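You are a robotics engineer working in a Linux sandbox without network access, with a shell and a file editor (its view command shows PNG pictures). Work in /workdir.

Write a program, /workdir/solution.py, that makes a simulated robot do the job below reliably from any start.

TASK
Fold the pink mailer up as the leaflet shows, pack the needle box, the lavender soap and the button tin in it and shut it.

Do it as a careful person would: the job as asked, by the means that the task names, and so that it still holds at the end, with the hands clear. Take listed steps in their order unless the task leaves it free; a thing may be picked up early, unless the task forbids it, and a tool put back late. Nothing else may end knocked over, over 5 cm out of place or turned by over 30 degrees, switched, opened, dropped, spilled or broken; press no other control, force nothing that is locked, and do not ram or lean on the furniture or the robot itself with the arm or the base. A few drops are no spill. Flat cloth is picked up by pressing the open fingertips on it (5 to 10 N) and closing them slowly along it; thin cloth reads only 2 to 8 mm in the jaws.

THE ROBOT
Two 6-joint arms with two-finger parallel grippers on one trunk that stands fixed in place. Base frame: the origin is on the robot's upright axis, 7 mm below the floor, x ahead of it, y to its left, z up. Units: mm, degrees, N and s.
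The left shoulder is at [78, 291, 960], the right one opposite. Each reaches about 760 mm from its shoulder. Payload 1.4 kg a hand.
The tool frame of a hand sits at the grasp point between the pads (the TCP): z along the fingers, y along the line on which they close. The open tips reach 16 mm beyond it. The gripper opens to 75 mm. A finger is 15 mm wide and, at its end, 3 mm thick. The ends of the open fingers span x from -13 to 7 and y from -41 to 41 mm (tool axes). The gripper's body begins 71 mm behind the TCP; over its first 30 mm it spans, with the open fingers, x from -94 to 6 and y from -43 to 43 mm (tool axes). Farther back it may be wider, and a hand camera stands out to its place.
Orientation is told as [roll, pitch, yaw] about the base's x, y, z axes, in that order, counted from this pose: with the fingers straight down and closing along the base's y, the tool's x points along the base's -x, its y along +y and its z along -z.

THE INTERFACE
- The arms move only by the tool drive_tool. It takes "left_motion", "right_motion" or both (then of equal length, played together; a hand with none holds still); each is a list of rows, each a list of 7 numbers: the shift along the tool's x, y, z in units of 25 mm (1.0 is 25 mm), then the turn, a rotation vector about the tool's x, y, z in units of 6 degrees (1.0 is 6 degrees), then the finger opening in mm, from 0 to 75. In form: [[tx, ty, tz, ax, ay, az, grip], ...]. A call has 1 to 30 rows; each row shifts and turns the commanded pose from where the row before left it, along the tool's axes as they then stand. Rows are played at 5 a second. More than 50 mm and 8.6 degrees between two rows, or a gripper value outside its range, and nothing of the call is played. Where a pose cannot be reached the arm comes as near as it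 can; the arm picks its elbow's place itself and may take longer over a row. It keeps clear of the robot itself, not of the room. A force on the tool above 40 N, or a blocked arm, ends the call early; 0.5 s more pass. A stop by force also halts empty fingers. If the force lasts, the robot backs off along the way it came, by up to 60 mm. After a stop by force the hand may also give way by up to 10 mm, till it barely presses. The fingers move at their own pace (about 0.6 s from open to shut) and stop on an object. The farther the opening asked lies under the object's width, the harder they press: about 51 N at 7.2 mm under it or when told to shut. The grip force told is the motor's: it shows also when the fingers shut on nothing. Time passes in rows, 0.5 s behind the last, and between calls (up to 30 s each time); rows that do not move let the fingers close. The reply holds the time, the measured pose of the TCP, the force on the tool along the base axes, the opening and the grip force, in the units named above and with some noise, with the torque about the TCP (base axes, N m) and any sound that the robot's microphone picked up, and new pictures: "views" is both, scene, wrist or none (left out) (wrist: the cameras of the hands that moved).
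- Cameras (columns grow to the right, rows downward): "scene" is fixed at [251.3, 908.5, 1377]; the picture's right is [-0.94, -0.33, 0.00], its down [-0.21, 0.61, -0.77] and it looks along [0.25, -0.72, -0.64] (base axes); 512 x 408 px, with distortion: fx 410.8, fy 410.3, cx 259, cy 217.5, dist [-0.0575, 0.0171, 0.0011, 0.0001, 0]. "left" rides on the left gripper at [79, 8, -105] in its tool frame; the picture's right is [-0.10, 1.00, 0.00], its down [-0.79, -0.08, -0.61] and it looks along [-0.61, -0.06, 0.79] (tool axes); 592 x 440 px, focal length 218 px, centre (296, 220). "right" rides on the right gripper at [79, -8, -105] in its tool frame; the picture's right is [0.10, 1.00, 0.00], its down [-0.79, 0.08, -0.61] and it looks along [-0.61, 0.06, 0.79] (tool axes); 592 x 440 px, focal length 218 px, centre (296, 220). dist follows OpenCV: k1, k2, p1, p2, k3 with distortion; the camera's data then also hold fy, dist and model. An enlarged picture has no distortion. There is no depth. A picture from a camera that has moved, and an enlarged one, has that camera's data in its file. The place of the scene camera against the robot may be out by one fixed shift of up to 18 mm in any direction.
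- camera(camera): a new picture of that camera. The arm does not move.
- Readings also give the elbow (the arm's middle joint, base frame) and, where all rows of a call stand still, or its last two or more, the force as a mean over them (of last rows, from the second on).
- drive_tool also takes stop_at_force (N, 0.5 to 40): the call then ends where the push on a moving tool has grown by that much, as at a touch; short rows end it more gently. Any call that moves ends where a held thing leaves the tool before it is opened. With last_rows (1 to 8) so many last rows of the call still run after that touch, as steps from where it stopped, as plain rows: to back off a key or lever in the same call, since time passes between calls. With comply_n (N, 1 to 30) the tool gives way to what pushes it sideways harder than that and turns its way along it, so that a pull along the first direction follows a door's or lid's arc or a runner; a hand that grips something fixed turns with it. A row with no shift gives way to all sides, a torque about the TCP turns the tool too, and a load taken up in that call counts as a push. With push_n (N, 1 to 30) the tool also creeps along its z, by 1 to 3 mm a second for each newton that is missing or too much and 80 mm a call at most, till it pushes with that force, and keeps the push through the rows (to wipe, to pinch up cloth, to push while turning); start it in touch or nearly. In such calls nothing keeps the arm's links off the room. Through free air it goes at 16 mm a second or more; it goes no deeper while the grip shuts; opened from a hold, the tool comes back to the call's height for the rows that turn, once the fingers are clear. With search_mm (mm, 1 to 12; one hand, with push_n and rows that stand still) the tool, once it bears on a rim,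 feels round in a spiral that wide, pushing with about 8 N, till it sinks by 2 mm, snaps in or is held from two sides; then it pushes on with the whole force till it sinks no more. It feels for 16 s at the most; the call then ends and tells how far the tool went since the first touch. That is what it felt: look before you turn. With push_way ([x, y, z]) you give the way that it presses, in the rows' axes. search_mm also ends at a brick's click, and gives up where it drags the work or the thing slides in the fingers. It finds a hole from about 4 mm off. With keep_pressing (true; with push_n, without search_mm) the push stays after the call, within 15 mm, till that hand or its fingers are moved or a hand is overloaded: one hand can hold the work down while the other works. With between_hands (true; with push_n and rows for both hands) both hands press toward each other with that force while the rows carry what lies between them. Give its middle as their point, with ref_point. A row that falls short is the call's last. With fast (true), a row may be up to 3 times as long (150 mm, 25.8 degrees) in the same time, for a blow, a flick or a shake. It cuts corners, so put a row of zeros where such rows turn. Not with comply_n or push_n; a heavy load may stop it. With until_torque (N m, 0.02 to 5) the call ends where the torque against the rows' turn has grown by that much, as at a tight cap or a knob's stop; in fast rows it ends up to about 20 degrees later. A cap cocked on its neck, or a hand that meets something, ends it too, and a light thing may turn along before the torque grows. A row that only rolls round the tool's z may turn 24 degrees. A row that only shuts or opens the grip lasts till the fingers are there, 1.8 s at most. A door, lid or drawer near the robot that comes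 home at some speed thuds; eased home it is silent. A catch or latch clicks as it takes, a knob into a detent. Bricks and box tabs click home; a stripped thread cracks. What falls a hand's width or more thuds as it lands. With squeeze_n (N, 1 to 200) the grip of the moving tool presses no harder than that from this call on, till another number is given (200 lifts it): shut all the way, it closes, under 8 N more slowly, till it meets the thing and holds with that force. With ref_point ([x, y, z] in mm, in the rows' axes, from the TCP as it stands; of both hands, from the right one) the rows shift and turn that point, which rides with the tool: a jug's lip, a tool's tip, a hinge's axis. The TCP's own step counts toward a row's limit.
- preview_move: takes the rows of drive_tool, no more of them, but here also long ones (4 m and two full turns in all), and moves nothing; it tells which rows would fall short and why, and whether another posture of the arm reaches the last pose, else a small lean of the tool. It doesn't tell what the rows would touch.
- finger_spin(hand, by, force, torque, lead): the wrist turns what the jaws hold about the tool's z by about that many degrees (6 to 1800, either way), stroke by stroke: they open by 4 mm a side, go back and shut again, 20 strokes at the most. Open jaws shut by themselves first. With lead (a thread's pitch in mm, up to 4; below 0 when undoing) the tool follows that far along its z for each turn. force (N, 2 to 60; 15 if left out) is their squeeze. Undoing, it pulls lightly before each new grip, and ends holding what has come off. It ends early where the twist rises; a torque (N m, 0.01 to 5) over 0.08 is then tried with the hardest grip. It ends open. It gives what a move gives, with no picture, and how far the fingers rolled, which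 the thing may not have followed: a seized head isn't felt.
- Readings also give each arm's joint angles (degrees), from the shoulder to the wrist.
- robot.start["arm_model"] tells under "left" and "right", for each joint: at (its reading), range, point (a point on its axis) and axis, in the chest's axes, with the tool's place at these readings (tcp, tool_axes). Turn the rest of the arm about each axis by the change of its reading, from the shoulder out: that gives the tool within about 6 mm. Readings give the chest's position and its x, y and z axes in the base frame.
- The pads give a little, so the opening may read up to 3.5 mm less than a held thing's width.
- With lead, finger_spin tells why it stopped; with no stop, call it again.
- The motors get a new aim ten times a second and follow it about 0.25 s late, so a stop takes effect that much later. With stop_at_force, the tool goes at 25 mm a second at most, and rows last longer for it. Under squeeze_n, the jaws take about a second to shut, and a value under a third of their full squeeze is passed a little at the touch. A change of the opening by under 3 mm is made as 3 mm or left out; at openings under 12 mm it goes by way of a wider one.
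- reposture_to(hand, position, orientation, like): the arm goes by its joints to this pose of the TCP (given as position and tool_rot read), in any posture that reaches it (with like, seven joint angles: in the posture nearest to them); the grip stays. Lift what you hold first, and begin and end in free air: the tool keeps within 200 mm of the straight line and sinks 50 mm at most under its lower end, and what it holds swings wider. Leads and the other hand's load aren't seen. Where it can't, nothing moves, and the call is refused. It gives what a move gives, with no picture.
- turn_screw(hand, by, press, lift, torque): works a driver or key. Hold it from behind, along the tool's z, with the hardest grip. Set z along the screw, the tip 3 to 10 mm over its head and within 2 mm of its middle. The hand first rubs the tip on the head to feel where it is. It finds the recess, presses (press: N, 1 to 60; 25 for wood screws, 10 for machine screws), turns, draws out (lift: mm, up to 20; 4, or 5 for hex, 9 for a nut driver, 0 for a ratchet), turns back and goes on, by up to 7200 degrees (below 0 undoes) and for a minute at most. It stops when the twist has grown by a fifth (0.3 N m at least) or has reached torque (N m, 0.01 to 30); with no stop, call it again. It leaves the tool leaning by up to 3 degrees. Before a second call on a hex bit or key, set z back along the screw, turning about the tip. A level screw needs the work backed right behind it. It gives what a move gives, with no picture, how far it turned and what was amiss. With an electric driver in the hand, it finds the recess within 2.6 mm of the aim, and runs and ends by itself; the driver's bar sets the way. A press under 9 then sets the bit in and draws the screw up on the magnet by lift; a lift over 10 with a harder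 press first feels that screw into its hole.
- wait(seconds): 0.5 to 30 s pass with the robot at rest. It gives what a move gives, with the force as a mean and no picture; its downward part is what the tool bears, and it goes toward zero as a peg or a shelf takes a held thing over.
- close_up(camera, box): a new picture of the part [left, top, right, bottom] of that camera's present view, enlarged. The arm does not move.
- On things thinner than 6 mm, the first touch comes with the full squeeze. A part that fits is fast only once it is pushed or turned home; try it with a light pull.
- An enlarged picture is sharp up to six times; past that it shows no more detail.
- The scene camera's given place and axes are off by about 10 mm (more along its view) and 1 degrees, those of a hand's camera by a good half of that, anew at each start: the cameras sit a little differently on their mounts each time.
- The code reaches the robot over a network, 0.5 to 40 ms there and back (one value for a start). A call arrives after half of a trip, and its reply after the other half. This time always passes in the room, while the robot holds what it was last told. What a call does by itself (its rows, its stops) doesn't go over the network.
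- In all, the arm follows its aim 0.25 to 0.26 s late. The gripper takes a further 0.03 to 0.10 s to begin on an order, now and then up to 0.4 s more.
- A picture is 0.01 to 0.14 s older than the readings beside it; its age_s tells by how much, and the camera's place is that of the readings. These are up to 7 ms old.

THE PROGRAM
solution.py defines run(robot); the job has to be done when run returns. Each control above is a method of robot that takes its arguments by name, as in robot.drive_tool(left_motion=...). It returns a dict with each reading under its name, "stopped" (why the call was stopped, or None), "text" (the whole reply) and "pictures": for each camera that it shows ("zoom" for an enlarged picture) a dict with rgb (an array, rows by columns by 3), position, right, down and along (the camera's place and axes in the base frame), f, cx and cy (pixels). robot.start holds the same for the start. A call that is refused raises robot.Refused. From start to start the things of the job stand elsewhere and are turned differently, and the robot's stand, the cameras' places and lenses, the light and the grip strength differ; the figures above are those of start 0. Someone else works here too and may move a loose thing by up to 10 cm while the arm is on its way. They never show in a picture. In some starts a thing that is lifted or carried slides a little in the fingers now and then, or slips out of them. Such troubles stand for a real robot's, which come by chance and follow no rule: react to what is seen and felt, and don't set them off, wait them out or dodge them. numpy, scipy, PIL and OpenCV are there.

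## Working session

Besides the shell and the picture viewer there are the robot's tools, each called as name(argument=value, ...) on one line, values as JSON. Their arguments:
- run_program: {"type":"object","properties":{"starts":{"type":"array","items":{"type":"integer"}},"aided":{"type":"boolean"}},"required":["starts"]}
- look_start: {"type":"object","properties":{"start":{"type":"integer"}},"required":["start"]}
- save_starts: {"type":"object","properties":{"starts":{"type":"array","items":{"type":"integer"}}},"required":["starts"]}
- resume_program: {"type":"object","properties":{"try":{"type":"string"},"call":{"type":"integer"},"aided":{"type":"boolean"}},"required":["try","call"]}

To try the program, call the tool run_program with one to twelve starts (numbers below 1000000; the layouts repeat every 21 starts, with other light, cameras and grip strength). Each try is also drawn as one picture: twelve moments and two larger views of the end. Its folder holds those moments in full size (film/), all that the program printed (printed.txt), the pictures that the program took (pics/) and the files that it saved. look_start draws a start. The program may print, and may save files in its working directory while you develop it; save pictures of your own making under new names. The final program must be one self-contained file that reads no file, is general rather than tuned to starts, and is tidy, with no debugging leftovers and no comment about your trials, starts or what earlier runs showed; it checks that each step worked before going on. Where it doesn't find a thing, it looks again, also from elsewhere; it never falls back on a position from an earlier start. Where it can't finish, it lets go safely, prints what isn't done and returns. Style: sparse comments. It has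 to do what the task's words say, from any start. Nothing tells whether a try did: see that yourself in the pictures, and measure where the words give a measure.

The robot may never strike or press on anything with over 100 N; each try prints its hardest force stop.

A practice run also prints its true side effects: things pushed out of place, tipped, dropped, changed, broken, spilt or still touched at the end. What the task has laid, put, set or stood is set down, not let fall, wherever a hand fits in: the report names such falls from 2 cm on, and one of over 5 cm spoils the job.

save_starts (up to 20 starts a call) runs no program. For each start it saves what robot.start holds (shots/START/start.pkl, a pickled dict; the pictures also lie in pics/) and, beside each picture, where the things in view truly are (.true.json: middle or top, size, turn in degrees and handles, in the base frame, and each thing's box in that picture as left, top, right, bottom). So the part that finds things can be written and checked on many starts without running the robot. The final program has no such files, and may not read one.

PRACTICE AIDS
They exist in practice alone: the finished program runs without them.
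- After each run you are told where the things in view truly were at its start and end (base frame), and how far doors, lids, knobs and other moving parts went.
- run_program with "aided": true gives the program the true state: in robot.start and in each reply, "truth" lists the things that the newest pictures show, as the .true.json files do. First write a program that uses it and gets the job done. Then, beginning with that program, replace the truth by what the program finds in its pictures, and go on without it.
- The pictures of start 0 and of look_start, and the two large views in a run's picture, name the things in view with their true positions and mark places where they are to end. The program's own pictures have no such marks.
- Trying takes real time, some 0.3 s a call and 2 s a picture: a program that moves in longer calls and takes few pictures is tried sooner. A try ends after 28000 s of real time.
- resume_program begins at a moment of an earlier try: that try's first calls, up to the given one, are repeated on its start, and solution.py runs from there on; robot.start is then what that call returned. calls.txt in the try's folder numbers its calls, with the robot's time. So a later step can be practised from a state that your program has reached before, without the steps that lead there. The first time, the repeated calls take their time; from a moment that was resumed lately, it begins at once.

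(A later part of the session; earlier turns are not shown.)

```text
truly, at the start (base frame, mm): pink mailer middle [460.0, 276.0, 744.0], turned -99.0 degrees; needle box middle [513.0, -128.0, 759.0], turned -97.0 degrees; pink mailer inside top [464.0, 276.0, 746.0], turned -99.0 degrees; lavender soap middle [606.0, -147.0, 759.0], turned -106.0 degrees; button tin middle [420.0, -110.0, 759.0], turned -101.0 degrees; pink mailer right front ear middle [351.0, 172.0, 744.0], turned to -0.0 degrees (shut 90.0, open 0.0); pink mailer front wall middle [369.0, 291.0, 744.0], turned to 0.0 degrees (shut 90.0, open 0.0); pink mailer right outer wall middle [439.0, 143.0, 744.0], turned to -0.0 degrees (shut 90.0, open 0.0); pink mailer right wall top middle [433.0, 104.0, 744.0], turned to 0.0 degrees (shut 90.0, open 0.0); pink mailer right inner wall middle [427.0, 65.0, 744.0], turned to 0.0 degrees (shut 90.0, open 0.0); pink mailer right back ear middle [532.0, 143.0, 744.0], turned to 0.0 degrees (shut 90.0, open 0.0); pink mailer left front ear middle [389.0, 409.0, 744.0], turned to -0.0 degrees (shut 90.0, open 0.0); pink mailer back wall middle [552.0, 262.0, 744.0], turned to -0.0 degrees (shut 90.0, open 0.0); pink mailer left outer wall middle [481.0, 410.0, 744.0], turned to -0.0 degrees (shut 90.0, open 0.0); pink mailer left wall top middle [488.0, 449.0, 744.0], turned to 0.0 degrees (shut 90.0, open 0.0); pink mailer right lid wing middle [624.0, 135.0, 744.0], turned to 0.0 degrees (shut 90.0, open 0.0)
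truly, at the end (base frame, mm): pink mailer middle [423.0, 98.0, 744.0], turned -69.0 degrees; pink mailer left wall top middle [388.0, 187.0, 817.0], turned to 91.5 degrees (shut 90.0, open 0.0); pink mailer left outer wall middle [387.0, 190.0, 781.0], turned to 89.6 degrees (shut 90.0, open 0.0); pink mailer left lid wing middle [394.0, 179.0, 788.0], turned to 92.7 degrees (shut 90.0, open 0.0); pink mailer lid middle [423.0, 98.0, 815.0], turned to 91.4 degrees (shut 90.0, open 0.0); pink mailer back wall middle [475.0, 118.0, 781.0], turned to 91.0 degrees (shut 90.0, open 0.0); pink mailer tuck flap middle [373.0, 78.0, 780.0], turned to 88.2 degrees (shut 90.0, open 0.0); pink mailer front wall middle [370.0, 77.0, 781.0], turned to 89.4 degrees (shut 90.0, open 0.0); narrow cream board middle [513.0, -128.0, 747.0], turned -101.0 degrees
truly, parts that move: pink mailer right front ear turns from 90 (shut) to 0 (open) degrees: -0 at the start, -39.2 to 144.2 on the way, 89.5 at the end; pink mailer front wall turns from 90 (shut) to 0 (open) degrees: 0 at the start, 0 to 150.4 on the way, 89.4 at the end; pink mailer right outer wall turns from 90 (shut) to 0 (open) degrees: -0 at the start, -0 to 95.5 on the way, 89.6 at the end; pink mailer right wall top turns from 90 (shut) to 0 (open) degrees: 0 at the start, 0 to 94.6 on the way, 93.4 at the end; pink mailer right inner wall turns from 90 (shut) to 0 (open) degrees: 0 at the start, 0 to 123.5 on the way, 86.1 at the end; pink mailer right back ear turns from 90 (shut) to 0 (open) degrees: 0 at the start, -19 to 144.2 on the way, 89.5 at the end; pink mailer left front ear turns from 90 (shut) to 0 (open) degrees: -0 at the start, -41.2 to 144.2 on the way, 89.5 at the end; pink mailer back wall turns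 from 90 (shut) to 0 (open) degrees: -0 at the start, -1.1 to 143.7 on the way, 91 at the end
The mailer is folded, packed and shut.

start 61: the program ran to its end; ended at 2089 s after 848 calls; force stops 1, the hardest at 40 N; side effects: none; picture: runs/121_start61/film.png
truly, at the start (base frame, mm): pink mailer middle [446.0, 123.0, 750.0], turned -93.0 degrees; needle box middle [478.0, -289.0, 765.0], turned 49.0 degrees; pink mailer inside top [450.0, 123.0, 752.0], turned -93.0 degrees; lavender soap middle [411.0, -222.0, 765.0], turned 40.0 degrees; button tin middle [545.0, -357.0, 765.0], turned 45.0 degrees; pink mailer front wall middle [353.0, 128.0, 750.0], turned to 0.0 degrees (shut 90.0, open 0.0); pink mailer right front ear middle [349.0, 8.0, 750.0], turned to -0.0 degrees (shut 90.0, open 0.0); pink mailer right inner wall middle [436.0, -90.0, 750.0], turned to 0.0 degrees (shut 90.0, open 0.0); narrow cream board middle [478.0, -289.0, 753.0], turned 45.0 degrees; pink mailer left front ear middle [360.0, 248.0, 750.0], turned to -0.0 degrees (shut 90.0, open 0.0); pink mailer right outer wall middle [439.0, -11.0, 750.0], turned to -0.0 degrees (shut 90.0, open 0.0); pink mailer right wall top middle [438.0, -51.0, 750.0], turned to 0.0 degrees (shut 90.0, open 0.0); pink mailer left outer wall middle [452.0, 258.0, 750.0], turned to -0.0 degrees (shut 90.0, open 0.0); pink mailer back wall middle [539.0, 119.0, 750.0], turned to -0.0 degrees (shut 90.0, open 0.0); pink mailer right back ear middle [532.0, -1.0, 750.0], turned to 0.0 degrees (shut 90.0, open 0.0); pink mailer left wall top middle [454.0, 298.0, 750.0], turned to 0.0 degrees (shut 90.0, open 0.0)
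truly, at the end (base frame, mm): pink mailer middle [415.0, -1.0, 750.0], turned -68.0 degrees; narrow cream board middle [478.0, -289.0, 753.0], turned 45.0 degrees; pink mailer right wall top middle [452.0, -89.0, 823.0], turned to 93.3 degrees (shut 90.0, open 0.0); pink mailer right front ear middle [422.0, -101.0, 786.0], turned to 89.5 degrees (shut 90.0, open 0.0); pink mailer left wall top middle [379.0, 87.0, 823.0], turned to 91.0 degrees (shut 90.0, open 0.0); pink mailer right outer wall middle [453.0, -92.0, 787.0], turned to 89.6 degrees (shut 90.0, open 0.0); pink mailer left outer wall middle [378.0, 90.0, 787.0], turned to 89.6 degrees (shut 90.0, open 0.0); pink mailer right inner wall middle [450.0, -85.0, 787.0], turned to 86.2 degrees (shut 90.0, open 0.0); pink mailer left lid wing middle [384.0, 81.0, 794.0], turned to 89.4 degrees (shut 90.0, open 0.0); pink mailer front wall middle [363.0, -23.0, 787.0], turned to 89.3 degrees (shut 90.0, open 0.0); pink mailer tuck flap middle [366.0, -21.0, 786.0], turned to 88.2 degrees (shut 90.0, open 0.0)
truly, parts that move: pink mailer front wall turns from 90 (shut) to 0 (open) degrees: 0 at the start, 0 to 158.4 on the way, 89.3 at the end; pink mailer right front ear turns from 90 (shut) to 0 (open) degrees: -0 at the start, -67.7 to 144.6 on the way, 89.5 at the end; pink mailer right inner wall turns from 90 (shut) to 0 (open) degrees: 0 at the start, 0 to 132.6 on the way, 86.2 at the end; pink mailer left front ear turns from 90 (shut) to 0 (open) degrees: -0 at the start, -67.7 to 144.7 on the way, 89.5 at the end; pink mailer right outer wall turns from 90 (shut) to 0 (open) degrees: -0 at the start, -0.2 to 92.2 on the way, 89.6 at the end; pink mailer right wall top turns from 90 (shut) to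 0 (open) degrees: 0 at the start, -2 to 94.9 on the way, 93.3 at the end; pink mailer left outer wall turns from 90 (shut) to 0 (open) degrees: -0 at the start, -0.4 to 90.3 on the way, 89.6 at the end; pink mailer back wall turns from 90 (shut) to 0 (open) degrees: -0 at the start, -0.4 to 142.5 on the way, 91 at the end
The mailer is folded, packed and shut.

start 77: the program ran to its end; ended at 3020 s after 1169 calls; force stops 0; side effects: none; picture: runs/121_start77/film.png
truly, at the start (base frame, mm): pink mailer middle [331.0, 326.0, 745.0], turned -72.0 degrees; needle box middle [515.0, -26.0, 759.0], turned -94.0 degrees; pink mailer inside top [334.0, 328.0, 746.0], turned -72.0 degrees; lavender soap middle [609.0, -39.0, 760.0], turned -103.0 degrees; button tin middle [421.0, -12.0, 760.0], turned -98.0 degrees; pink mailer front wall middle [242.0, 298.0, 745.0], turned to 0.0 degrees (shut 90.0, open 0.0); pink mailer right front ear middle [281.0, 184.0, 745.0], turned to -0.0 degrees (shut 90.0, open 0.0); pink mailer right outer wall middle [373.0, 198.0, 745.0], turned to -0.0 degrees (shut 90.0, open 0.0); pink mailer right wall top middle [385.0, 160.0, 745.0], turned to 0.0 degrees (shut 90.0, open 0.0); pink mailer back wall middle [419.0, 355.0, 745.0], turned to -0.0 degrees (shut 90.0, open 0.0); pink mailer left front ear middle [206.0, 412.0, 745.0], turned to -0.0 degrees (shut 90.0, open 0.0); pink mailer right back ear middle [455.0, 241.0, 745.0], turned to 0.0 degrees (shut 90.0, open 0.0); pink mailer left outer wall middle [289.0, 455.0, 745.0], turned to -0.0 degrees (shut 90.0, open 0.0); pink mailer right inner wall middle [397.0, 123.0, 745.0], turned to 0.0 degrees (shut 90.0, open 0.0); pink mailer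 left back ear middle [380.0, 469.0, 745.0], turned to 0.0 degrees (shut 90.0, open 0.0); pink mailer left wall top middle [276.0, 493.0, 745.0], turned to 0.0 degrees (shut 90.0, open 0.0)
truly, at the end (base frame, mm): pink mailer middle [393.0, 194.0, 745.0], turned -68.0 degrees; needle box middle [375.0, 225.0, 754.0], turned -159.0 degrees; pink mailer left wall top middle [358.0, 283.0, 818.0], turned to 90.0 degrees (shut 90.0, open 0.0); pink mailer left lid wing middle [359.0, 274.0, 800.0], turned to 90.8 degrees (shut 90.0, open 0.0); pink mailer left outer wall middle [357.0, 286.0, 782.0], turned to 89.6 degrees (shut 90.0, open 0.0); pink mailer left front ear middle [329.0, 271.0, 780.0], turned to 89.5 degrees (shut 90.0, open 0.0); pink mailer lid middle [394.0, 195.0, 827.0], turned to 79.3 degrees (shut 90.0, open 0.0); pink mailer tuck flap middle [344.0, 175.0, 804.0], turned to 98.8 degrees (shut 90.0, open 0.0); pink mailer back wall middle [445.0, 215.0, 781.0], turned to 90.9 degrees (shut 90.0, open 0.0); pink mailer front wall middle [340.0, 173.0, 781.0], turned to 89.3 degrees (shut 90.0, open 0.0); pink mailer right wall top middle [428.0, 106.0, 818.0], turned to 94.0 degrees (shut 90.0, open 0.0); pink mailer right inner wall middle [427.0, 109.0, 781.0], turned to 85.6 degrees (shut 90.0, open 0.0); pink mailer right outer wall middle [429.0, 103.0, 782.0], turned to 89.7 degrees (shut 90.0, open 0.0)
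truly, parts that move: pink mailer front wall turns from 90 (shut) to 0 (open) degrees: 0 at the start, 0 to 147 on the way, 89.3 at the end; pink mailer right front ear turns from 90 (shut) to 0 (open) degrees: -0 at the start, -27.9 to 144.7 on the way, 89.5 at the end; pink mailer right outer wall turns from 90 (shut) to 0 (open) degrees: -0 at the start, -0.4 to 90.6 on the way, 89.7 at the end; pink mailer right wall top turns from 90 (shut) to 0 (open) degrees: 0 at the start, 0 to 95 on the way, 94 at the end; pink mailer back wall turns from 90 (shut) to 0 (open) degrees: -0 at the start, -0.6 to 143.9 on the way, 90.9 at the end; pink mailer left front ear turns from 90 (shut) to 0 (open) degrees: -0 at the start, -27.9 to 145.3 on the way, 89.5 at the end; pink mailer right back ear turns from 90 (shut) to 0 (open) degrees: 0 at the start, -19.1 to 145.8 on the way, 89.5 at the end; pink mailer left outer wall turns from 90 (shut) to 0 (open) degrees: -0 at the start, -0.3 to 90.3 on the way, 89.6 at the end
Stopped: press_lid keeps failing. Not done: shutting the mailer
```

```bash
cd /workdir && ls && wc -l src/* && ls runs/121_start44 && cat runs/121_start44/printed.txt | tail -20
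```

```text
__pycache__
bak
build.sh
exp
lg.sh
maps
mk.sh
mont.py
pics
runs
shots
solution.py
src
start0
topv.py
v
wk.sh
   145 src/10_base.py
   172 src/20_arm.py
   230 src/30_model.py
   331 src/40_vision.py
   123 src/42_table.py
   237 src/45_plan.py
    81 src/50_survey.py
   236 src/55_strokes.py
   310 src/60_work.py
   469 src/70_job.py
  2334 total
calls.txt
film
film.png
pics
printed.txt
solution.py
Stopped: pack keeps failing. Not done: packing the button tin, shutting the mailer
```

View /workdir/runs/121_start44/film.png

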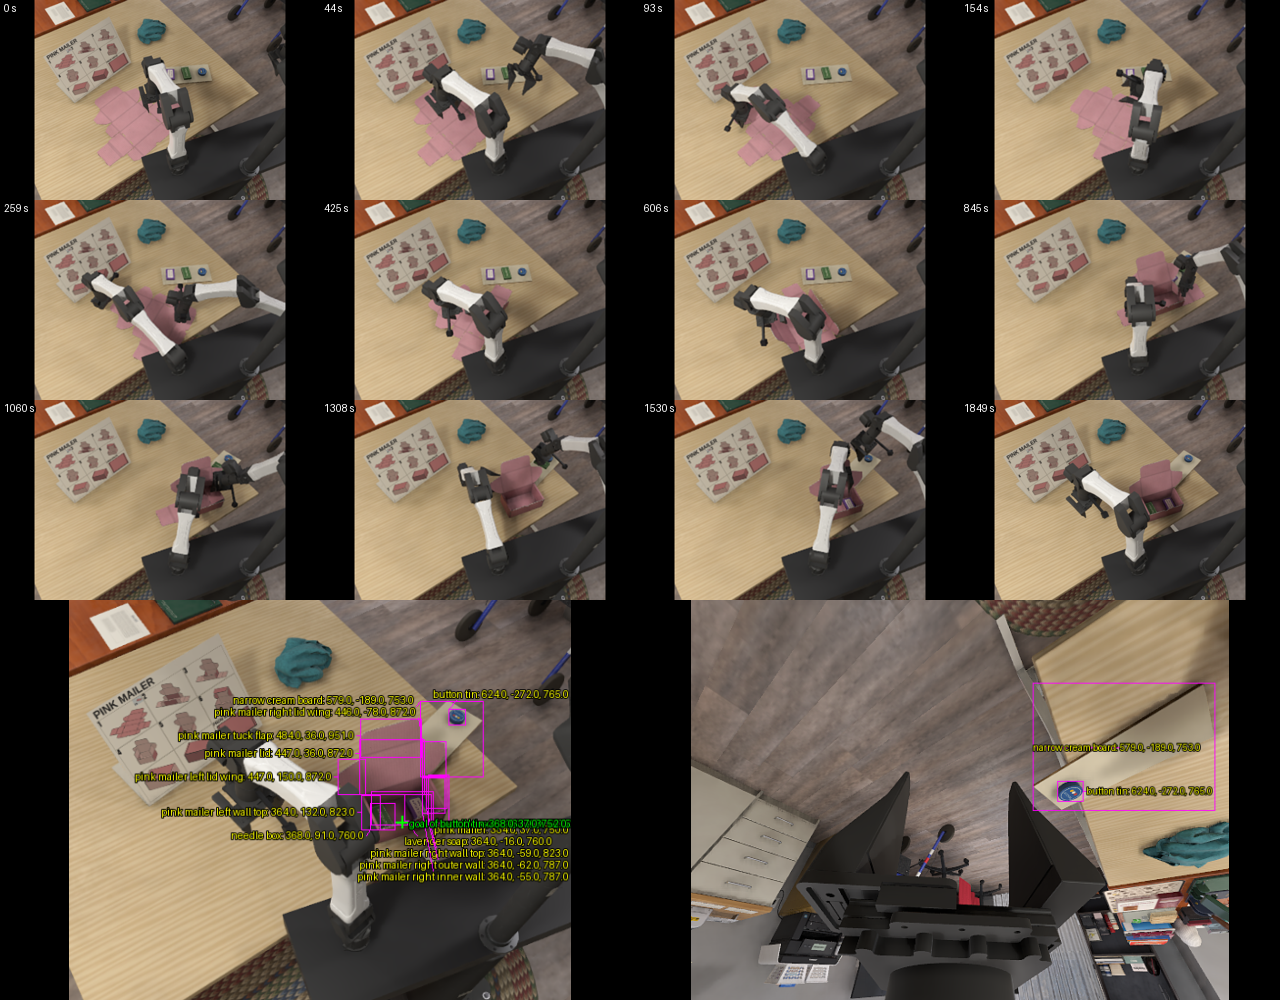

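```bash
cd /workdir && ls runs/121_start44/pics | grep scene.png | tr '\n' ' ' && head -c 1500 runs/121_start44/calls.txt && cat exp/sv.py
```

```text
000_scene.png 001_scene.png 005_scene.png 006_scene.png 060_scene.png 1 0.0 s camera
2 0.1 s camera
3 0.1 s camera
4 2.8 s drive_tool
5 2.8 s camera
6 2.9 s camera
7 7.3 s drive_tool
8 7.3 s camera
9 12.4 s drive_tool
10 12.4 s camera
11 18.6 s drive_tool
12 18.6 s camera
13 24.1 s drive_tool
14 24.1 s camera
15 27.3 s drive_tool
16 33.5 s drive_tool
17 33.5 s camera
18 37.4 s drive_tool
19 37.4 s camera
20 44.0 s drive_tool
21 45.7 s drive_tool
22 45.7 s camera
23 51.2 s drive_tool
24 51.2 s camera
25 57.2 s drive_tool
26 64.8 s drive_tool
27 64.8 s camera
28 70.7 s drive_tool
29 70.7 s camera
30 77.3 s drive_tool
31 78.2 s drive_tool
32 78.2 s camera
33 81.9 s drive_tool
34 92.6 s drive_tool
35 93.3 s drive_tool
36 97.7 s drive_tool
37 98.8 s drive_tool
38 100.5 s drive_tool
39 105.7 s drive_tool
40 108.8 s drive_tool
41 108.8 s camera
42 108.8 s camera
43 108.8 s close_up
44 113.0 s drive_tool
45 117.7 s drive_tool
46 117.7 s camera
47 121.3 s drive_tool
48 121.3 s camera
49 124.8 s drive_tool
50 124.8 s camera
51 130.4 s drive_tool
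52 130.4 s camera
53 133.7 s drive_tool
54 133.7 s camera
55 138.7 s drive_tool
56 138.7 s camera
57 142.7 s drive_tool
58 142.7 s camera
59 148.9 s drive_tool
60 148.9 s camera
61 154.2 s drive_tool
62 154.2 s camera
63 158.2 s drive_tool
64 158.2 s camera
65 162.5 s drive_tool
66 169.3 s drive_tool
67 171.4 s drive_tool
68 171.4 s camera
69 175.6 s drive_tool
70 175.6 s camera
71 182.1 s drive_tool
72 182.1 s camera
73 185.1 s drive_tool
74 185.1 s camera
75 188.0 s drive_tool
76 188.0 s camera
77 191.2 s driveimport pickle,sys,numpy as np,cv2
run,idx=sys.argv[1],int(sys.argv[2]);ims=[]
for n in sys.argv[3:]:
    v=pickle.load(open(f'/workdir/runs/{run}/look{int(n):04d}.views','rb'))[idx]
    im=cv2.resize(v['rgb'],(380,290))[...,::-1].copy();cv2.putText(im,n,(5,20),0,.7,(0,0,255),2);ims.append(im)
while len(ims)%4: ims.append(ims[0]*0)
cv2.imwrite('/workdir/v/a.png',np.vstack([np.hstack(ims[i:i+4]) for i in range(0,len(ims),4)]))
```

```bash
cd /workdir && cat src/60_work.py
```

```text
# ---------------------------------------------------------------- working with both hands

Plan = collections.namedtuple('Plan', 'cost arm path hold', defaults=[None] * 3)
EASY, HARD = 28, 60  # costs of plans
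POSES = np.stack(np.meshgrid(range(320, 501, 15), range(-160, 381, 15), range(-220, 31, 5), indexing='ij'), -1)


def apart(poses, others):
    """About how many mm the mailer's rim moves between poses."""
    return np.linalg.norm((poses - others) * [1, 1, 3], axis=-1)


def slides(blank):
    """Strokes and edges by which the flat blank can be pushed, each with the poses that it then goes through."""
    middle, gyration, step = vec(0, 61, 0), 147, 12
    for panel, point, outward in zip(EDGE_PANEL[::2], EDGE_POINT[::2], EDGE_OUTWARD[::2]):
        along = 17 * np.cross(Z, outward)
        free, *flanks = blank.distance(blank.at(*point) + [16 * outward, along - 3 * outward, -along - 3 * outward] @ blank.axes.T)
        for way in spin(Z, vec(-18, 0, 18)) @ -outward if free > 13 and max(flanks) < 0 else ():
            rate = np.degrees(np.cross(point - middle, way)[2] * step / gyration ** 2)
            yaws = blank.yaw + rate * np.arange(1, 17)
            places = blank.at(*middle) + np.cumsum(spin(Z, yaws - rate / 2) @ way * step, 0) - spin(Z, yaws) @ middle
            yield nudging, (NAMES[panel], point[:2], outward[:2]), np.vstack([blank.pose, np.c_[places[:, :2], yaws]])


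class Hands:
    """Strokes by one hand while the other holds the mailer down."""

    def __init__(self, rig, mailer, table):
        self.rig, self.mailer, self.table = rig, mailer, table
        self.planner = Planner(rig, table)
        self.holder, self.opening, self.failures = None, 0, 0

    def travel(self, arm, q, grip=None):
        """Waypoints to a posture; the other hand steps aside if need be."""
        self.rig.confirm(arm)
        with contextlib.suppress(Trouble):
            return self.planner.route(arm, q, self.mailer, grip)
        other = self.rig.other(arm)
        if other is not self.holder:
            self.rig.confirm(other)
            self.rig.move(other, *self.planner.route(other, PARKED[other.side], self.mailer))
        return self.planner.route(arm, q, self.mailer, grip)

    def park(self, arm):
        if span(solve(arm.side, *arm.aim)[0], PARKED[arm.side]) > 8:
            self.rig.move(arm, *self.travel(arm, PARKED[arm.side]))

    def make_way(self, arm, path):
        other = self.rig.other(arm)
        if jostling(np.stack(sweep(arm, path), 1), standing(other)).max() > -10:
            self.park(other)

    def take_hold(self, arm, point):
        self.opening, above = point.get('grip', 0), solve(arm.side, *entry(point, point['axes']))[0]
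        pinch = [dict(at=point['first'], step=12), dict(grip=0, rows=7), dict(push=point['push'] / 2)] if self.opening else []
        self.rig.move(arm, *self.travel(arm, above, self.opening), *pinch, dict(at=point['at'], axes=point['axes'], step=5),
                      dict(push=0.6 * point['push'], rows=2), squeeze_n=22)
        self.holder, spare = arm, max(32 - np.linalg.norm(arm.felt), 0) / np.linalg.norm(point['push'])
        self.rig.move(arm, dict(push=min(0.6 + 0.7 * spare, 1) * point['push'], rows=2))

    def let_go(self):
        if self.holder:
            arm, self.holder = self.holder, None
            tip, axes = arm.aim
            self.rig.move(arm, dict(push=0 * Z, rows=2), dict(grip=self.opening, rows=1 + self.opening // 10),
                          dict(at=tip + 10 * Z), dict(at=tip + 10 * Z - (12 + 1.5 * self.opening) * axes[:, 2]))

    def best_hold(self, arm, holds, shapes, others, limit):
        best = np.inf, None
        for rank, hold in enumerate(holds):
            points = [{'later': shapes, 'first': each['at'] + 18 * Z, **each} for each in (hold, hold.get('then')) if each]
            cost, path = self.planner.stroke(arm, points, others, min(limit, best[0]) - rank)
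            if path:
                best = cost + rank, path
        return best

    def change_hold(self, hold):
        arm = self.holder
        path = self.best_hold(arm, [hold], (), standing(self.rig.other(arm)), 90)[1]
        if not path:
            raise Trouble('the hands do not reach')
        self.let_go()
        self.take_hold(arm, path[0])

    def plan(self, strokes, holds=(), limit=HARD):
        """Choose one of some strokes, the hand for it and one of some holds for the other hand."""
        stroke, best = self.planner.stroke, Plan(limit)
        alone = [(*stroke(arm, points, (), limit), points, arm) for points in strokes for arm in self.rig.arms]
        for least, path, points, arm in sorted(alone, key=lambda plan: plan[0]):
            if path and not holds:
                return Plan(least, arm, path)
            other, shapes = self.rig.other(arm), [point['shape'] for point in points if 'alone' not in point][::-2]
            if least + 3 < best.cost:
                more, hold = self.best_hold(other, holds, shapes, sweep(arm, path), best.cost - least)
                best = Plan(least + more, arm, path, hold) if hold else best
            if least + 15 < best.cost:
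                tips = [np.tile(point['at'], (2, len(BALL_RADIUS), 1)) for point in path[::-2] if 'alone' not in point]
                more, hold = self.best_hold(other, holds, shapes, tips, best.cost - least)
                if hold:
                    cost, beside = stroke(arm, points, sweep(other, hold), best.cost - more)
                    best = Plan(cost + more, arm, beside, hold) if beside else best
        return best

    def best_pose(self, recipe, usual, limit):
        """Search the free poses round some usual ones for that in which a step is easiest."""
        odds = np.min([np.linalg.norm((POSES - pose) / [35, 90, 14], axis=-1) + rank
                       for rank, pose in enumerate(np.atleast_2d(usual))], 0)
        poses, odds = POSES[odds < 4.5], odds[odds < 4.5]
        odds[self.table.lack(self.mailer, poses) > 0] = np.inf
        best = None
        for tried in range(30):
            pose = poses[odds.argmin()]
            if odds.min() == np.inf or best is not None and limit < 20 + tried:
                break
            strokes, holds = recipe(self.mailer.moved(*pose))
            plan = self.plan([[dict(point, wary=True) for point in points] for points in strokes], holds, limit)
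            best, limit = (pose, plan.cost) if plan.path else (best, limit)
            odds += 1.5 * np.exp(-(((poses - pose) / [25, 50, 10]) ** 2).sum(1))
        print('   best pose', best, round(limit), tried)  # DEBUG
        return best

    def arrange(self, recipe, usual, easy=EASY):
        """Bring the mailer into a pose that suits a step; returns the plan for it.

        The recipe gives the strokes and holds that would do for the mailer in a given pose.
        """
        goal, plan = None, Plan(HARD)
        for attempt in range(9):
            if self.mailer.roll:
                self.set_upright()
                continue
            plan = self.plan(*recipe(self.mailer))
            if plan.cost < easy + 2 * attempt - 10 * self.failures:
                break
            if goal is None or apart(self.mailer.pose, goal) < 15:
                goal = self.best_pose(recipe, usual, plan.cost - 6)
            if goal is None or attempt == 8:
                break
            self.shift(goal)
        print('plan', round(plan.cost), plan.arm and plan.arm.side, end=' ')  # DEBUG
        return plan

    def prepare(self, recipe, usual, easy=EASY):
        """Bring mailer and hands to the beginning of a step; returns the free hand and its path."""
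        return self.begin(self.arrange(recipe, usual, easy))

    def begin(self, plan):
        _, arm, path, hold = plan
        if not path:
            raise Trouble('the hands do not reach')
        if hold:
            self.make_way(self.rig.other(arm), hold)
            self.take_hold(self.rig.other(arm), hold[0])
        else:
            self.make_way(arm, path)
        self.approach(arm, path[0])
        return arm, path

    def approach(self, arm, point):
        """Go to a stroke's first point; from above if it is low, for fingertips that scrape the table dig in."""
        lift = max(self.table.height + 13 - point['at'][2], 0) * Z
        lift *= arm.slack(point['at'] + lift, point['axes']) > 1
        q = solve(arm.side, point['at'] + lift, point['axes'])[0]
        self.rig.move(arm, *self.travel(arm, q, point.get('grip', 0)), dict(point, at=point['at'] + lift), squeeze_n=20)
        self.rig.settle(arm, 2.5, 2)
        if lift.any():
            self.rig.move(arm, dict(point, step=7))

    def guide(self, arm, path, **options):
        """Go along a path point by point, with as much of each push as the card turns out to take."""
        share = 1
        for point in path:
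            push = point.get('push', 0 * Z)
            self.rig.move(arm, dict(point, push=share * push), **options)
            if push.any():
                share = np.clip(0.4 * share + 0.6 * arm.pressing(unit(push)) / np.linalg.norm(push), 0.3, 2)
            self.note(arm, f'g{share:.2f}')  # DEBUG

    def stopover(self, goal):
        """The pose to make for next on a free way to another."""
        start, steps = self.mailer.pose, apart(POSES[:3, :3, :3], POSES[1, 1, 1])
        tight = np.maximum(self.table.lack(self.mailer, np.array([start, goal])), 3).max()
        if self.table.lack(self.mailer, np.linspace(start, goal, 30)).max() <= tight:
            return goal
        toll = 10 * np.maximum(self.table.lack(self.mailer, POSES), 0)
        rest = apart(POSES, goal) ** 2 / 10
        for _ in range(90):
            rest = np.minimum(rest, ndimage.grey_erosion(rest, structure=-steps, mode='nearest') + toll)
        first = apart(POSES, start)
        idle = rest > rest.flat[first.argmin()] - 30
        lengths = (first + rest + 500 * idle + beyond(-POSES[..., 0], -min(goal[0], 365), 8)).ravel()
        likely = np.argsort(lengths)[:800]
        stops = POSES.reshape(-1, 3)[likely]
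        lack = np.maximum(self.table.lack(self.mailer, np.linspace(start, stops, 16)).max(0) - tight, 0)
        return stops[np.argmin(40 * lack + lengths[likely] + 0.5 * rest.ravel()[likely])]

    def nudge(self, goal, pushes=()):
        """The plan for the drag, or for the one of some pushes, that takes the mailer nearest to a pose."""
        start = self.mailer.pose
        drags = [(dragging, spot, np.linspace(start, start + way, 17))
                 for way in ((goal - start) * [1, 1, 0] + X, 120 * X) for spot in ((0, 0), (0, 35))]
        strokes, places, poses = zip(*drags, *pushes)
        poses = np.array(poses)
        lack = np.maximum(self.table.lack(self.mailer, poses), 0)
        left = apart(poses, goal) + 5 * (np.maximum.accumulate(lack, 1) - lack[:, :1] + lack) + beyond(-poses[..., 0], -330, 8)
        for _ in range(150):
            which, length = np.unravel_index(left[:, 1:].argmin(), left[:, 1:].shape)
            shapes = [self.mailer.moved(*poses[which, round(i)]) for i in np.linspace(0, length + 1, length // 4 + 2)]
            plan = self.plan([strokes[which](shapes, places[which])], limit=EASY)
            if plan.path:
                break
            left[which, max(length - 1, 0):] = np.inf
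        return plan

    def tow(self, goal):
        """The plan that leads the mailer toward a pose by its front wall."""
        start, flat = self.mailer.pose, [('front ear', s) for s in (-1, 1) if self.mailer['front ear', s] < 20]
        for share in (1, 0.6, 0.3):
            shapes = [self.mailer.moved(*pose) for pose in np.linspace(start, start + share * (goal - start), 6)]
            plan = self.plan([leading(shapes, ('front', (u, -103), (0, -1)), 30, touch=flat) for u in (0, -40, 40)])
            if plan.cost < 45:
                return plan
        return self.nudge(goal)

    def shift(self, goal):
        """Slide the mailer toward another pose."""
        goal = self.stopover(goal)
        plan = self.tow(goal) if self.mailer['front'] > 55 else self.nudge(goal, slides(self.mailer))
        print('   shift', plan.path and plan.path[-1]['shape'].pose.round(), round(plan.cost), plan.arm and plan.arm.side)  # DEBUG
        arm, path = self.begin(plan)
        self.rig.move(arm, *path[1:-2], dict(rows=2), squeeze_n=30)
        self.note(arm, 'slid')  # DEBUG
        farther = arm.aim[0] + np.clip(arm.aim[0] - arm.tip, -12, 12) * [1, 1, 0]
        if arm.slack(farther, arm.aim[1]) > 0:
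            self.rig.move(arm, dict(at=farther, rows=3))
        self.rig.move(arm, *path[-2:])
        self.mailer = path[-1]['shape']
        self.look()

    def set_upright(self):
        """Bring a mailer that has toppled back onto its floor."""
        shapes = [self.mailer.tipped(roll) for roll in np.linspace(self.mailer.roll, 0, 6)]
        pokes = [poking(shapes, ('outer', s), (s * 135, -30), -3) for s in (-1, 1) if self.mailer['outer', s] < 20]
        arm, path = self.begin(self.plan(pokes + [leading(shapes, ('front', (u, -103), (0, -1))) for u in (0, -40, 40)], limit=90))
        self.guide(arm, path[1:], squeeze_n=30)
        self.rig.move(arm, dict(push=0 * Z, rows=2), dict(at=arm.aim[0] + 15 * Z))
        self.mailer = shapes[-1]
        self.look()

    def watch(self, target, slant=0.9):
        """Let go, and take pictures of a place with all cameras."""
        self.let_go()
        for arm in sorted(self.rig.arms, key=lambda each: -each.tip[2]):
            path = self.planner.stroke(arm, [watching(self.mailer, arm, target, slant)], standing(self.rig.other(arm)))[1]
            self.rig.move(arm, *self.travel(arm, path[0]['q'] if path else PARKED[arm.side]), dict(grip=75, rows=3))
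        scene = View(self.rig.robot.start['pictures']['scene'], self.rig)
        corners = scene.project(target + 230 * np.vstack([np.eye(3), -np.eye(3)]))
        box = np.clip([corners.min(0), corners.max(0)], 0, scene.size).ravel()
        return [*map(self.rig.view, self.rig.arms), self.rig.view(box=box)]

    def look(self, expected=()):
        """See where the mailer is and how its creases stand, some of which should have taken new angles."""
        shapes = [self.mailer.folded(expected), self.mailer] if expected else [self.mailer]
        self.mailer = due = shapes[0]
        spots = [due.on(name, *PANELS[name][3].mean(0))[0] for name in ('floor', 'floor', 'lid', *expected)]
        unlikely = [due.tipped(0) if due.roll else due.toppled()] if due['back'] > 25 else []
        for slant, turns, more in (0.9, [0], []), (0.5, [0, -35, 35], unlikely), (0.7, range(-150, 181, 30), []):
            views = self.watch(np.mean(spots[:4], 0), slant)
            guesses = [shape.moved(*due.pose + yaw * Z) for yaw in turns for shape in shapes + more]
            found, seen = follow(views, guesses, list(expected))
            self.see(views, shapes, expected, found, seen)  # DEBUG
            if seen > 0.33:
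                self.mailer = found
                return
        raise Trouble('the mailer is not to be seen')

    def withdraw(self, arm):
        """Ease a hand off whatever it touches, backward or else upward."""
        (tip, axes), grip = arm.pose, min(arm.width + 18, 75) * (arm.width > 1)
        self.rig.move(arm, dict(at=tip, push=0 * Z, spot=0 * Z, grip=grip, rows=4))
        ways = np.linspace(10 * Z - 45 * axes[:, 2], 45 * Z, 4)
        q, slack = solve(arm.side, tip + ways, np.tile(axes, (4, 1, 1)))
        lack = np.maximum(jostling(bodies(arm, q, grip), standing(self.rig.other(arm))) - 8, 0) + 99 * (slack < 2)
        self.rig.move(arm, dict(at=tip + ways[lack.argmin()], step=10))

    def recover(self):
        holder, self.holder = self.holder, None
        for arm in sorted(self.rig.arms, key=lambda each: each is holder):
            with contextlib.suppress(Trouble):
                self.withdraw(arm)

    def attempt(self, step, *arguments):
        """Do a step; after trouble, free the hands and see how things stand."""
        for _ in range(3):
            try:
                return step(*arguments)
            except Trouble as trouble:
                print('TROUBLE', trouble)  # DEBUG
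                self.planner.caution += 8 * ('would meet' in str(trouble))
                self.recover()
                step, arguments, last = self.look, (), trouble
        raise last

    def finish(self):
        for arm in self.rig.arms:
            with contextlib.suppress(Trouble):
                self.let_go()
                self.park(arm)
```

```bash
cd /workdir && cat src/42_table.py
```

```text
# ---------------------------------------------------------------- the table and the things on it

CELL, BOARD = 4, 8.0
COMPASS = np.array([heading(angle)[:2] for angle in range(0, 360, 15)]).T


def cells(points):
    return tuple(np.moveaxis(np.clip((points[..., :2] + [0, 750]) / CELL + 0.5, 0, [249, 399]).astype(int), -1, 0))


class Table:
    """The table top: where it ends, where the low board lies on it and where anything tall stands."""

    def __init__(self, views, blank, things):
        self.height, self.things = blank.table, things
        grid, shades = table_grid(self.height, CELL), []
        for view in views:
            pixels = view.project(grid + BOARD * Z)
            tones, clear = view.sample(pixels), view.clear(pixels)
            if (clear & is_wood(tones)).sum() > 2000:
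                tones -= np.median(tones[clear & is_wood(tones)], 0)
                shades.append(np.where(clear[..., None] & (tones[..., 2:] > -0.7), tones[..., :2], 9))
        shades = np.sort(shades, 0)
        median = np.take_along_axis(shades, (shades < 9).sum(0, keepdims=True) // 2, 0)[0]
        pink, warm = np.moveaxis(cv2.medianBlur(median, 3), 2, 0)
        wood, covered = (abs(pink) < 0.06) & (abs(warm - 0.05) < 0.12), blank.distance(grid) < 12
        middle = (grid[..., 0] < 480) & (abs(grid[..., 1] - 150) < 400) & ~covered
        self.offset, self.inward = front_edge(grid[middle], wood[middle])
        top = self.inland(grid) > 12
        near = np.zeros_like(top)
        for thing in things:
            thing.middle = brightest_spot(thing, views, grid[top & (grid[..., 0] < 800)] + (BOARD + 9) * Z)
            near |= np.linalg.norm(grid - thing.middle, axis=2) < 125
        strange = top & ~wood & ~covered
        taken = ndimage.binary_dilation(ndimage.binary_opening(strange, iterations=4), np.ones((3, 3)), 3, strange)
        self.low, self.tall = (CELL * ndimage.distance_transform_edt(~chart) - 4 for chart in (
            taken, ndimage.binary_opening(taken & ~near & (grid[..., 0] > 600), iterations=4)))

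    def inland(self, points):
        return points @ self.inward - self.offset

    def room(self, points):
        """How far points are from everything on the table but the mailer."""
        index = cells(points)
        gaps = np.hypot(self.low[index], np.maximum(points[..., 2] - self.height - BOARD, 0))
        for thing in self.things:
            if not thing.packed:
                gaps = np.minimum(gaps, thing.distance(points))
        return np.minimum(gaps, self.tall[index])

    def lack(self, mailer, poses):
        """By how many mm the mailer would lack room, or a stand for its floor, in each of some poses."""
        def placed(points):
            return points @ np.swapaxes(spin(Z, poses[..., 2]), -1, -2) + poses[..., None, :] * [1, 1, 0]

        turns, shifts = (each[EDGE_PANEL[::5]] for each in mailer.moved(0, 0, 0).placements())
        outline = shifts + np.einsum('nij,nj->ni', turns, EDGE_POINT[::5])
        feet = np.array([(u, v, 0) for u in (-80, 80) for v in (-50, 50)])
        room = np.min([self.room(placed(part)).min(-1) for part in np.array_split(outline, 1 + poses.size // 2000)], 0)
        return np.maximum(18 - room, 20 - self.inland(placed(feet)).min(-1))


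def front_edge(spots, wood):
    """The line that best parts the wood from what lies before it: its offset and the way across it."""
    lines = []
    for way in map(heading, range(-35, 36)):
        counts, marks = np.histogram(spots @ way, 200, (-200, 600), weights=2.0 * wood - 1)
        lines += zip(np.cumsum(counts), marks[1:], itertools.repeat(way))
    return min(lines, key=lambda line: line[0])[1:]


def brightest_spot(thing, views, spots):
    """Of some spots, the one round which a thing's colour is seen the most."""
    votes = np.zeros((250, 400))
    for view in views:
        pixels = view.project(spots)
        seen = view.within(pixels)
        columns, rows = pixels[seen].round().astype(int).T
        votes[cells(spots[seen])] += thing.colour(*view.tones[rows, columns].T)
    return spots[ndimage.gaussian_filter(votes, 5)[cells(spots)].argmax()]


def outlines_of(thing, view, within):
    """How far each patch of a thing's colour near its last place reaches in each direction of a picture."""
    pink, warm, bright = np.moveaxis(view.tones, 2, 0)
    coloured, glare = thing.colour(pink, warm, bright), (pink - warm > -0.1) & (pink < 0.2) & (bright > 4.4)
    outlines, core = [], coloured | thing.round & (bright - warm > 5.5)
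    for mask in coloured, ndimage.binary_propagation(core, mask=ndimage.binary_closing(coloured | glare)):
        mask = cv2.morphologyEx(mask.astype(np.uint8), cv2.MORPH_CLOSE, np.ones((5, 5)))
        for contour in cv2.findContours(mask, cv2.RETR_EXTERNAL, cv2.CHAIN_APPROX_SIMPLE)[0]:
            pixels = cv2.convexHull(contour)[:, 0]
            ground = view.ground(pixels, thing.middle[2])
            share = cv2.contourArea(ground[:, :2].astype(np.float32)) / thing.size[:2].prod()
            if 0.45 < share < 2.4 and np.linalg.norm(ground.mean(0) - thing.middle) < within and view.within(pixels).all():
                outlines.append((pixels @ COMPASS).max(0) + 1.6)
    return outlines


def locate(thing, views, within, lean=np.eye(3)):
    """Fit a thing's place to the pictures that show it whole and near its last place; returns whether any did."""
    def fit(*outlines):
        def errors(values):
            corners = values[:3] + thing.corners @ (lean @ turn(Z * values[3])).T
            return np.concatenate([(view.project(corners) @ COMPASS).max(0) - reach for view, reach in outlines])

        view, reach = outlines[0]
        fits = [np.r_[view.ground(COMPASS @ reach / 12, thing.middle[2]), yaw] for yaw in range(0, 180, 15)]
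        values = prior = min(fits, key=lambda each: abs(errors(each)).sum())
        for _ in range(4):
            values = improve(errors, values, prior, vec(30, 30, 4, 0 if thing.round else 30), 1.0)[0]
        return np.sqrt(np.mean(errors(values) ** 2)) / (1.2 + 1.5 * view.f[0] / np.linalg.norm(values[:3] - view.eye)), values

    best = []
    for view in views:
        misfits = [(fit((view, outline))[0], tuple(outline)) for outline in outlines_of(thing, view, within)]
        best += [(view, vec(*outline)) for misfit, outline in sorted(misfits)[:1] if misfit < 1]
    if best:
        values = fit(*best)[1]
        thing.middle, thing.yaw = values[:3], values[3]
    return bool(best)
```

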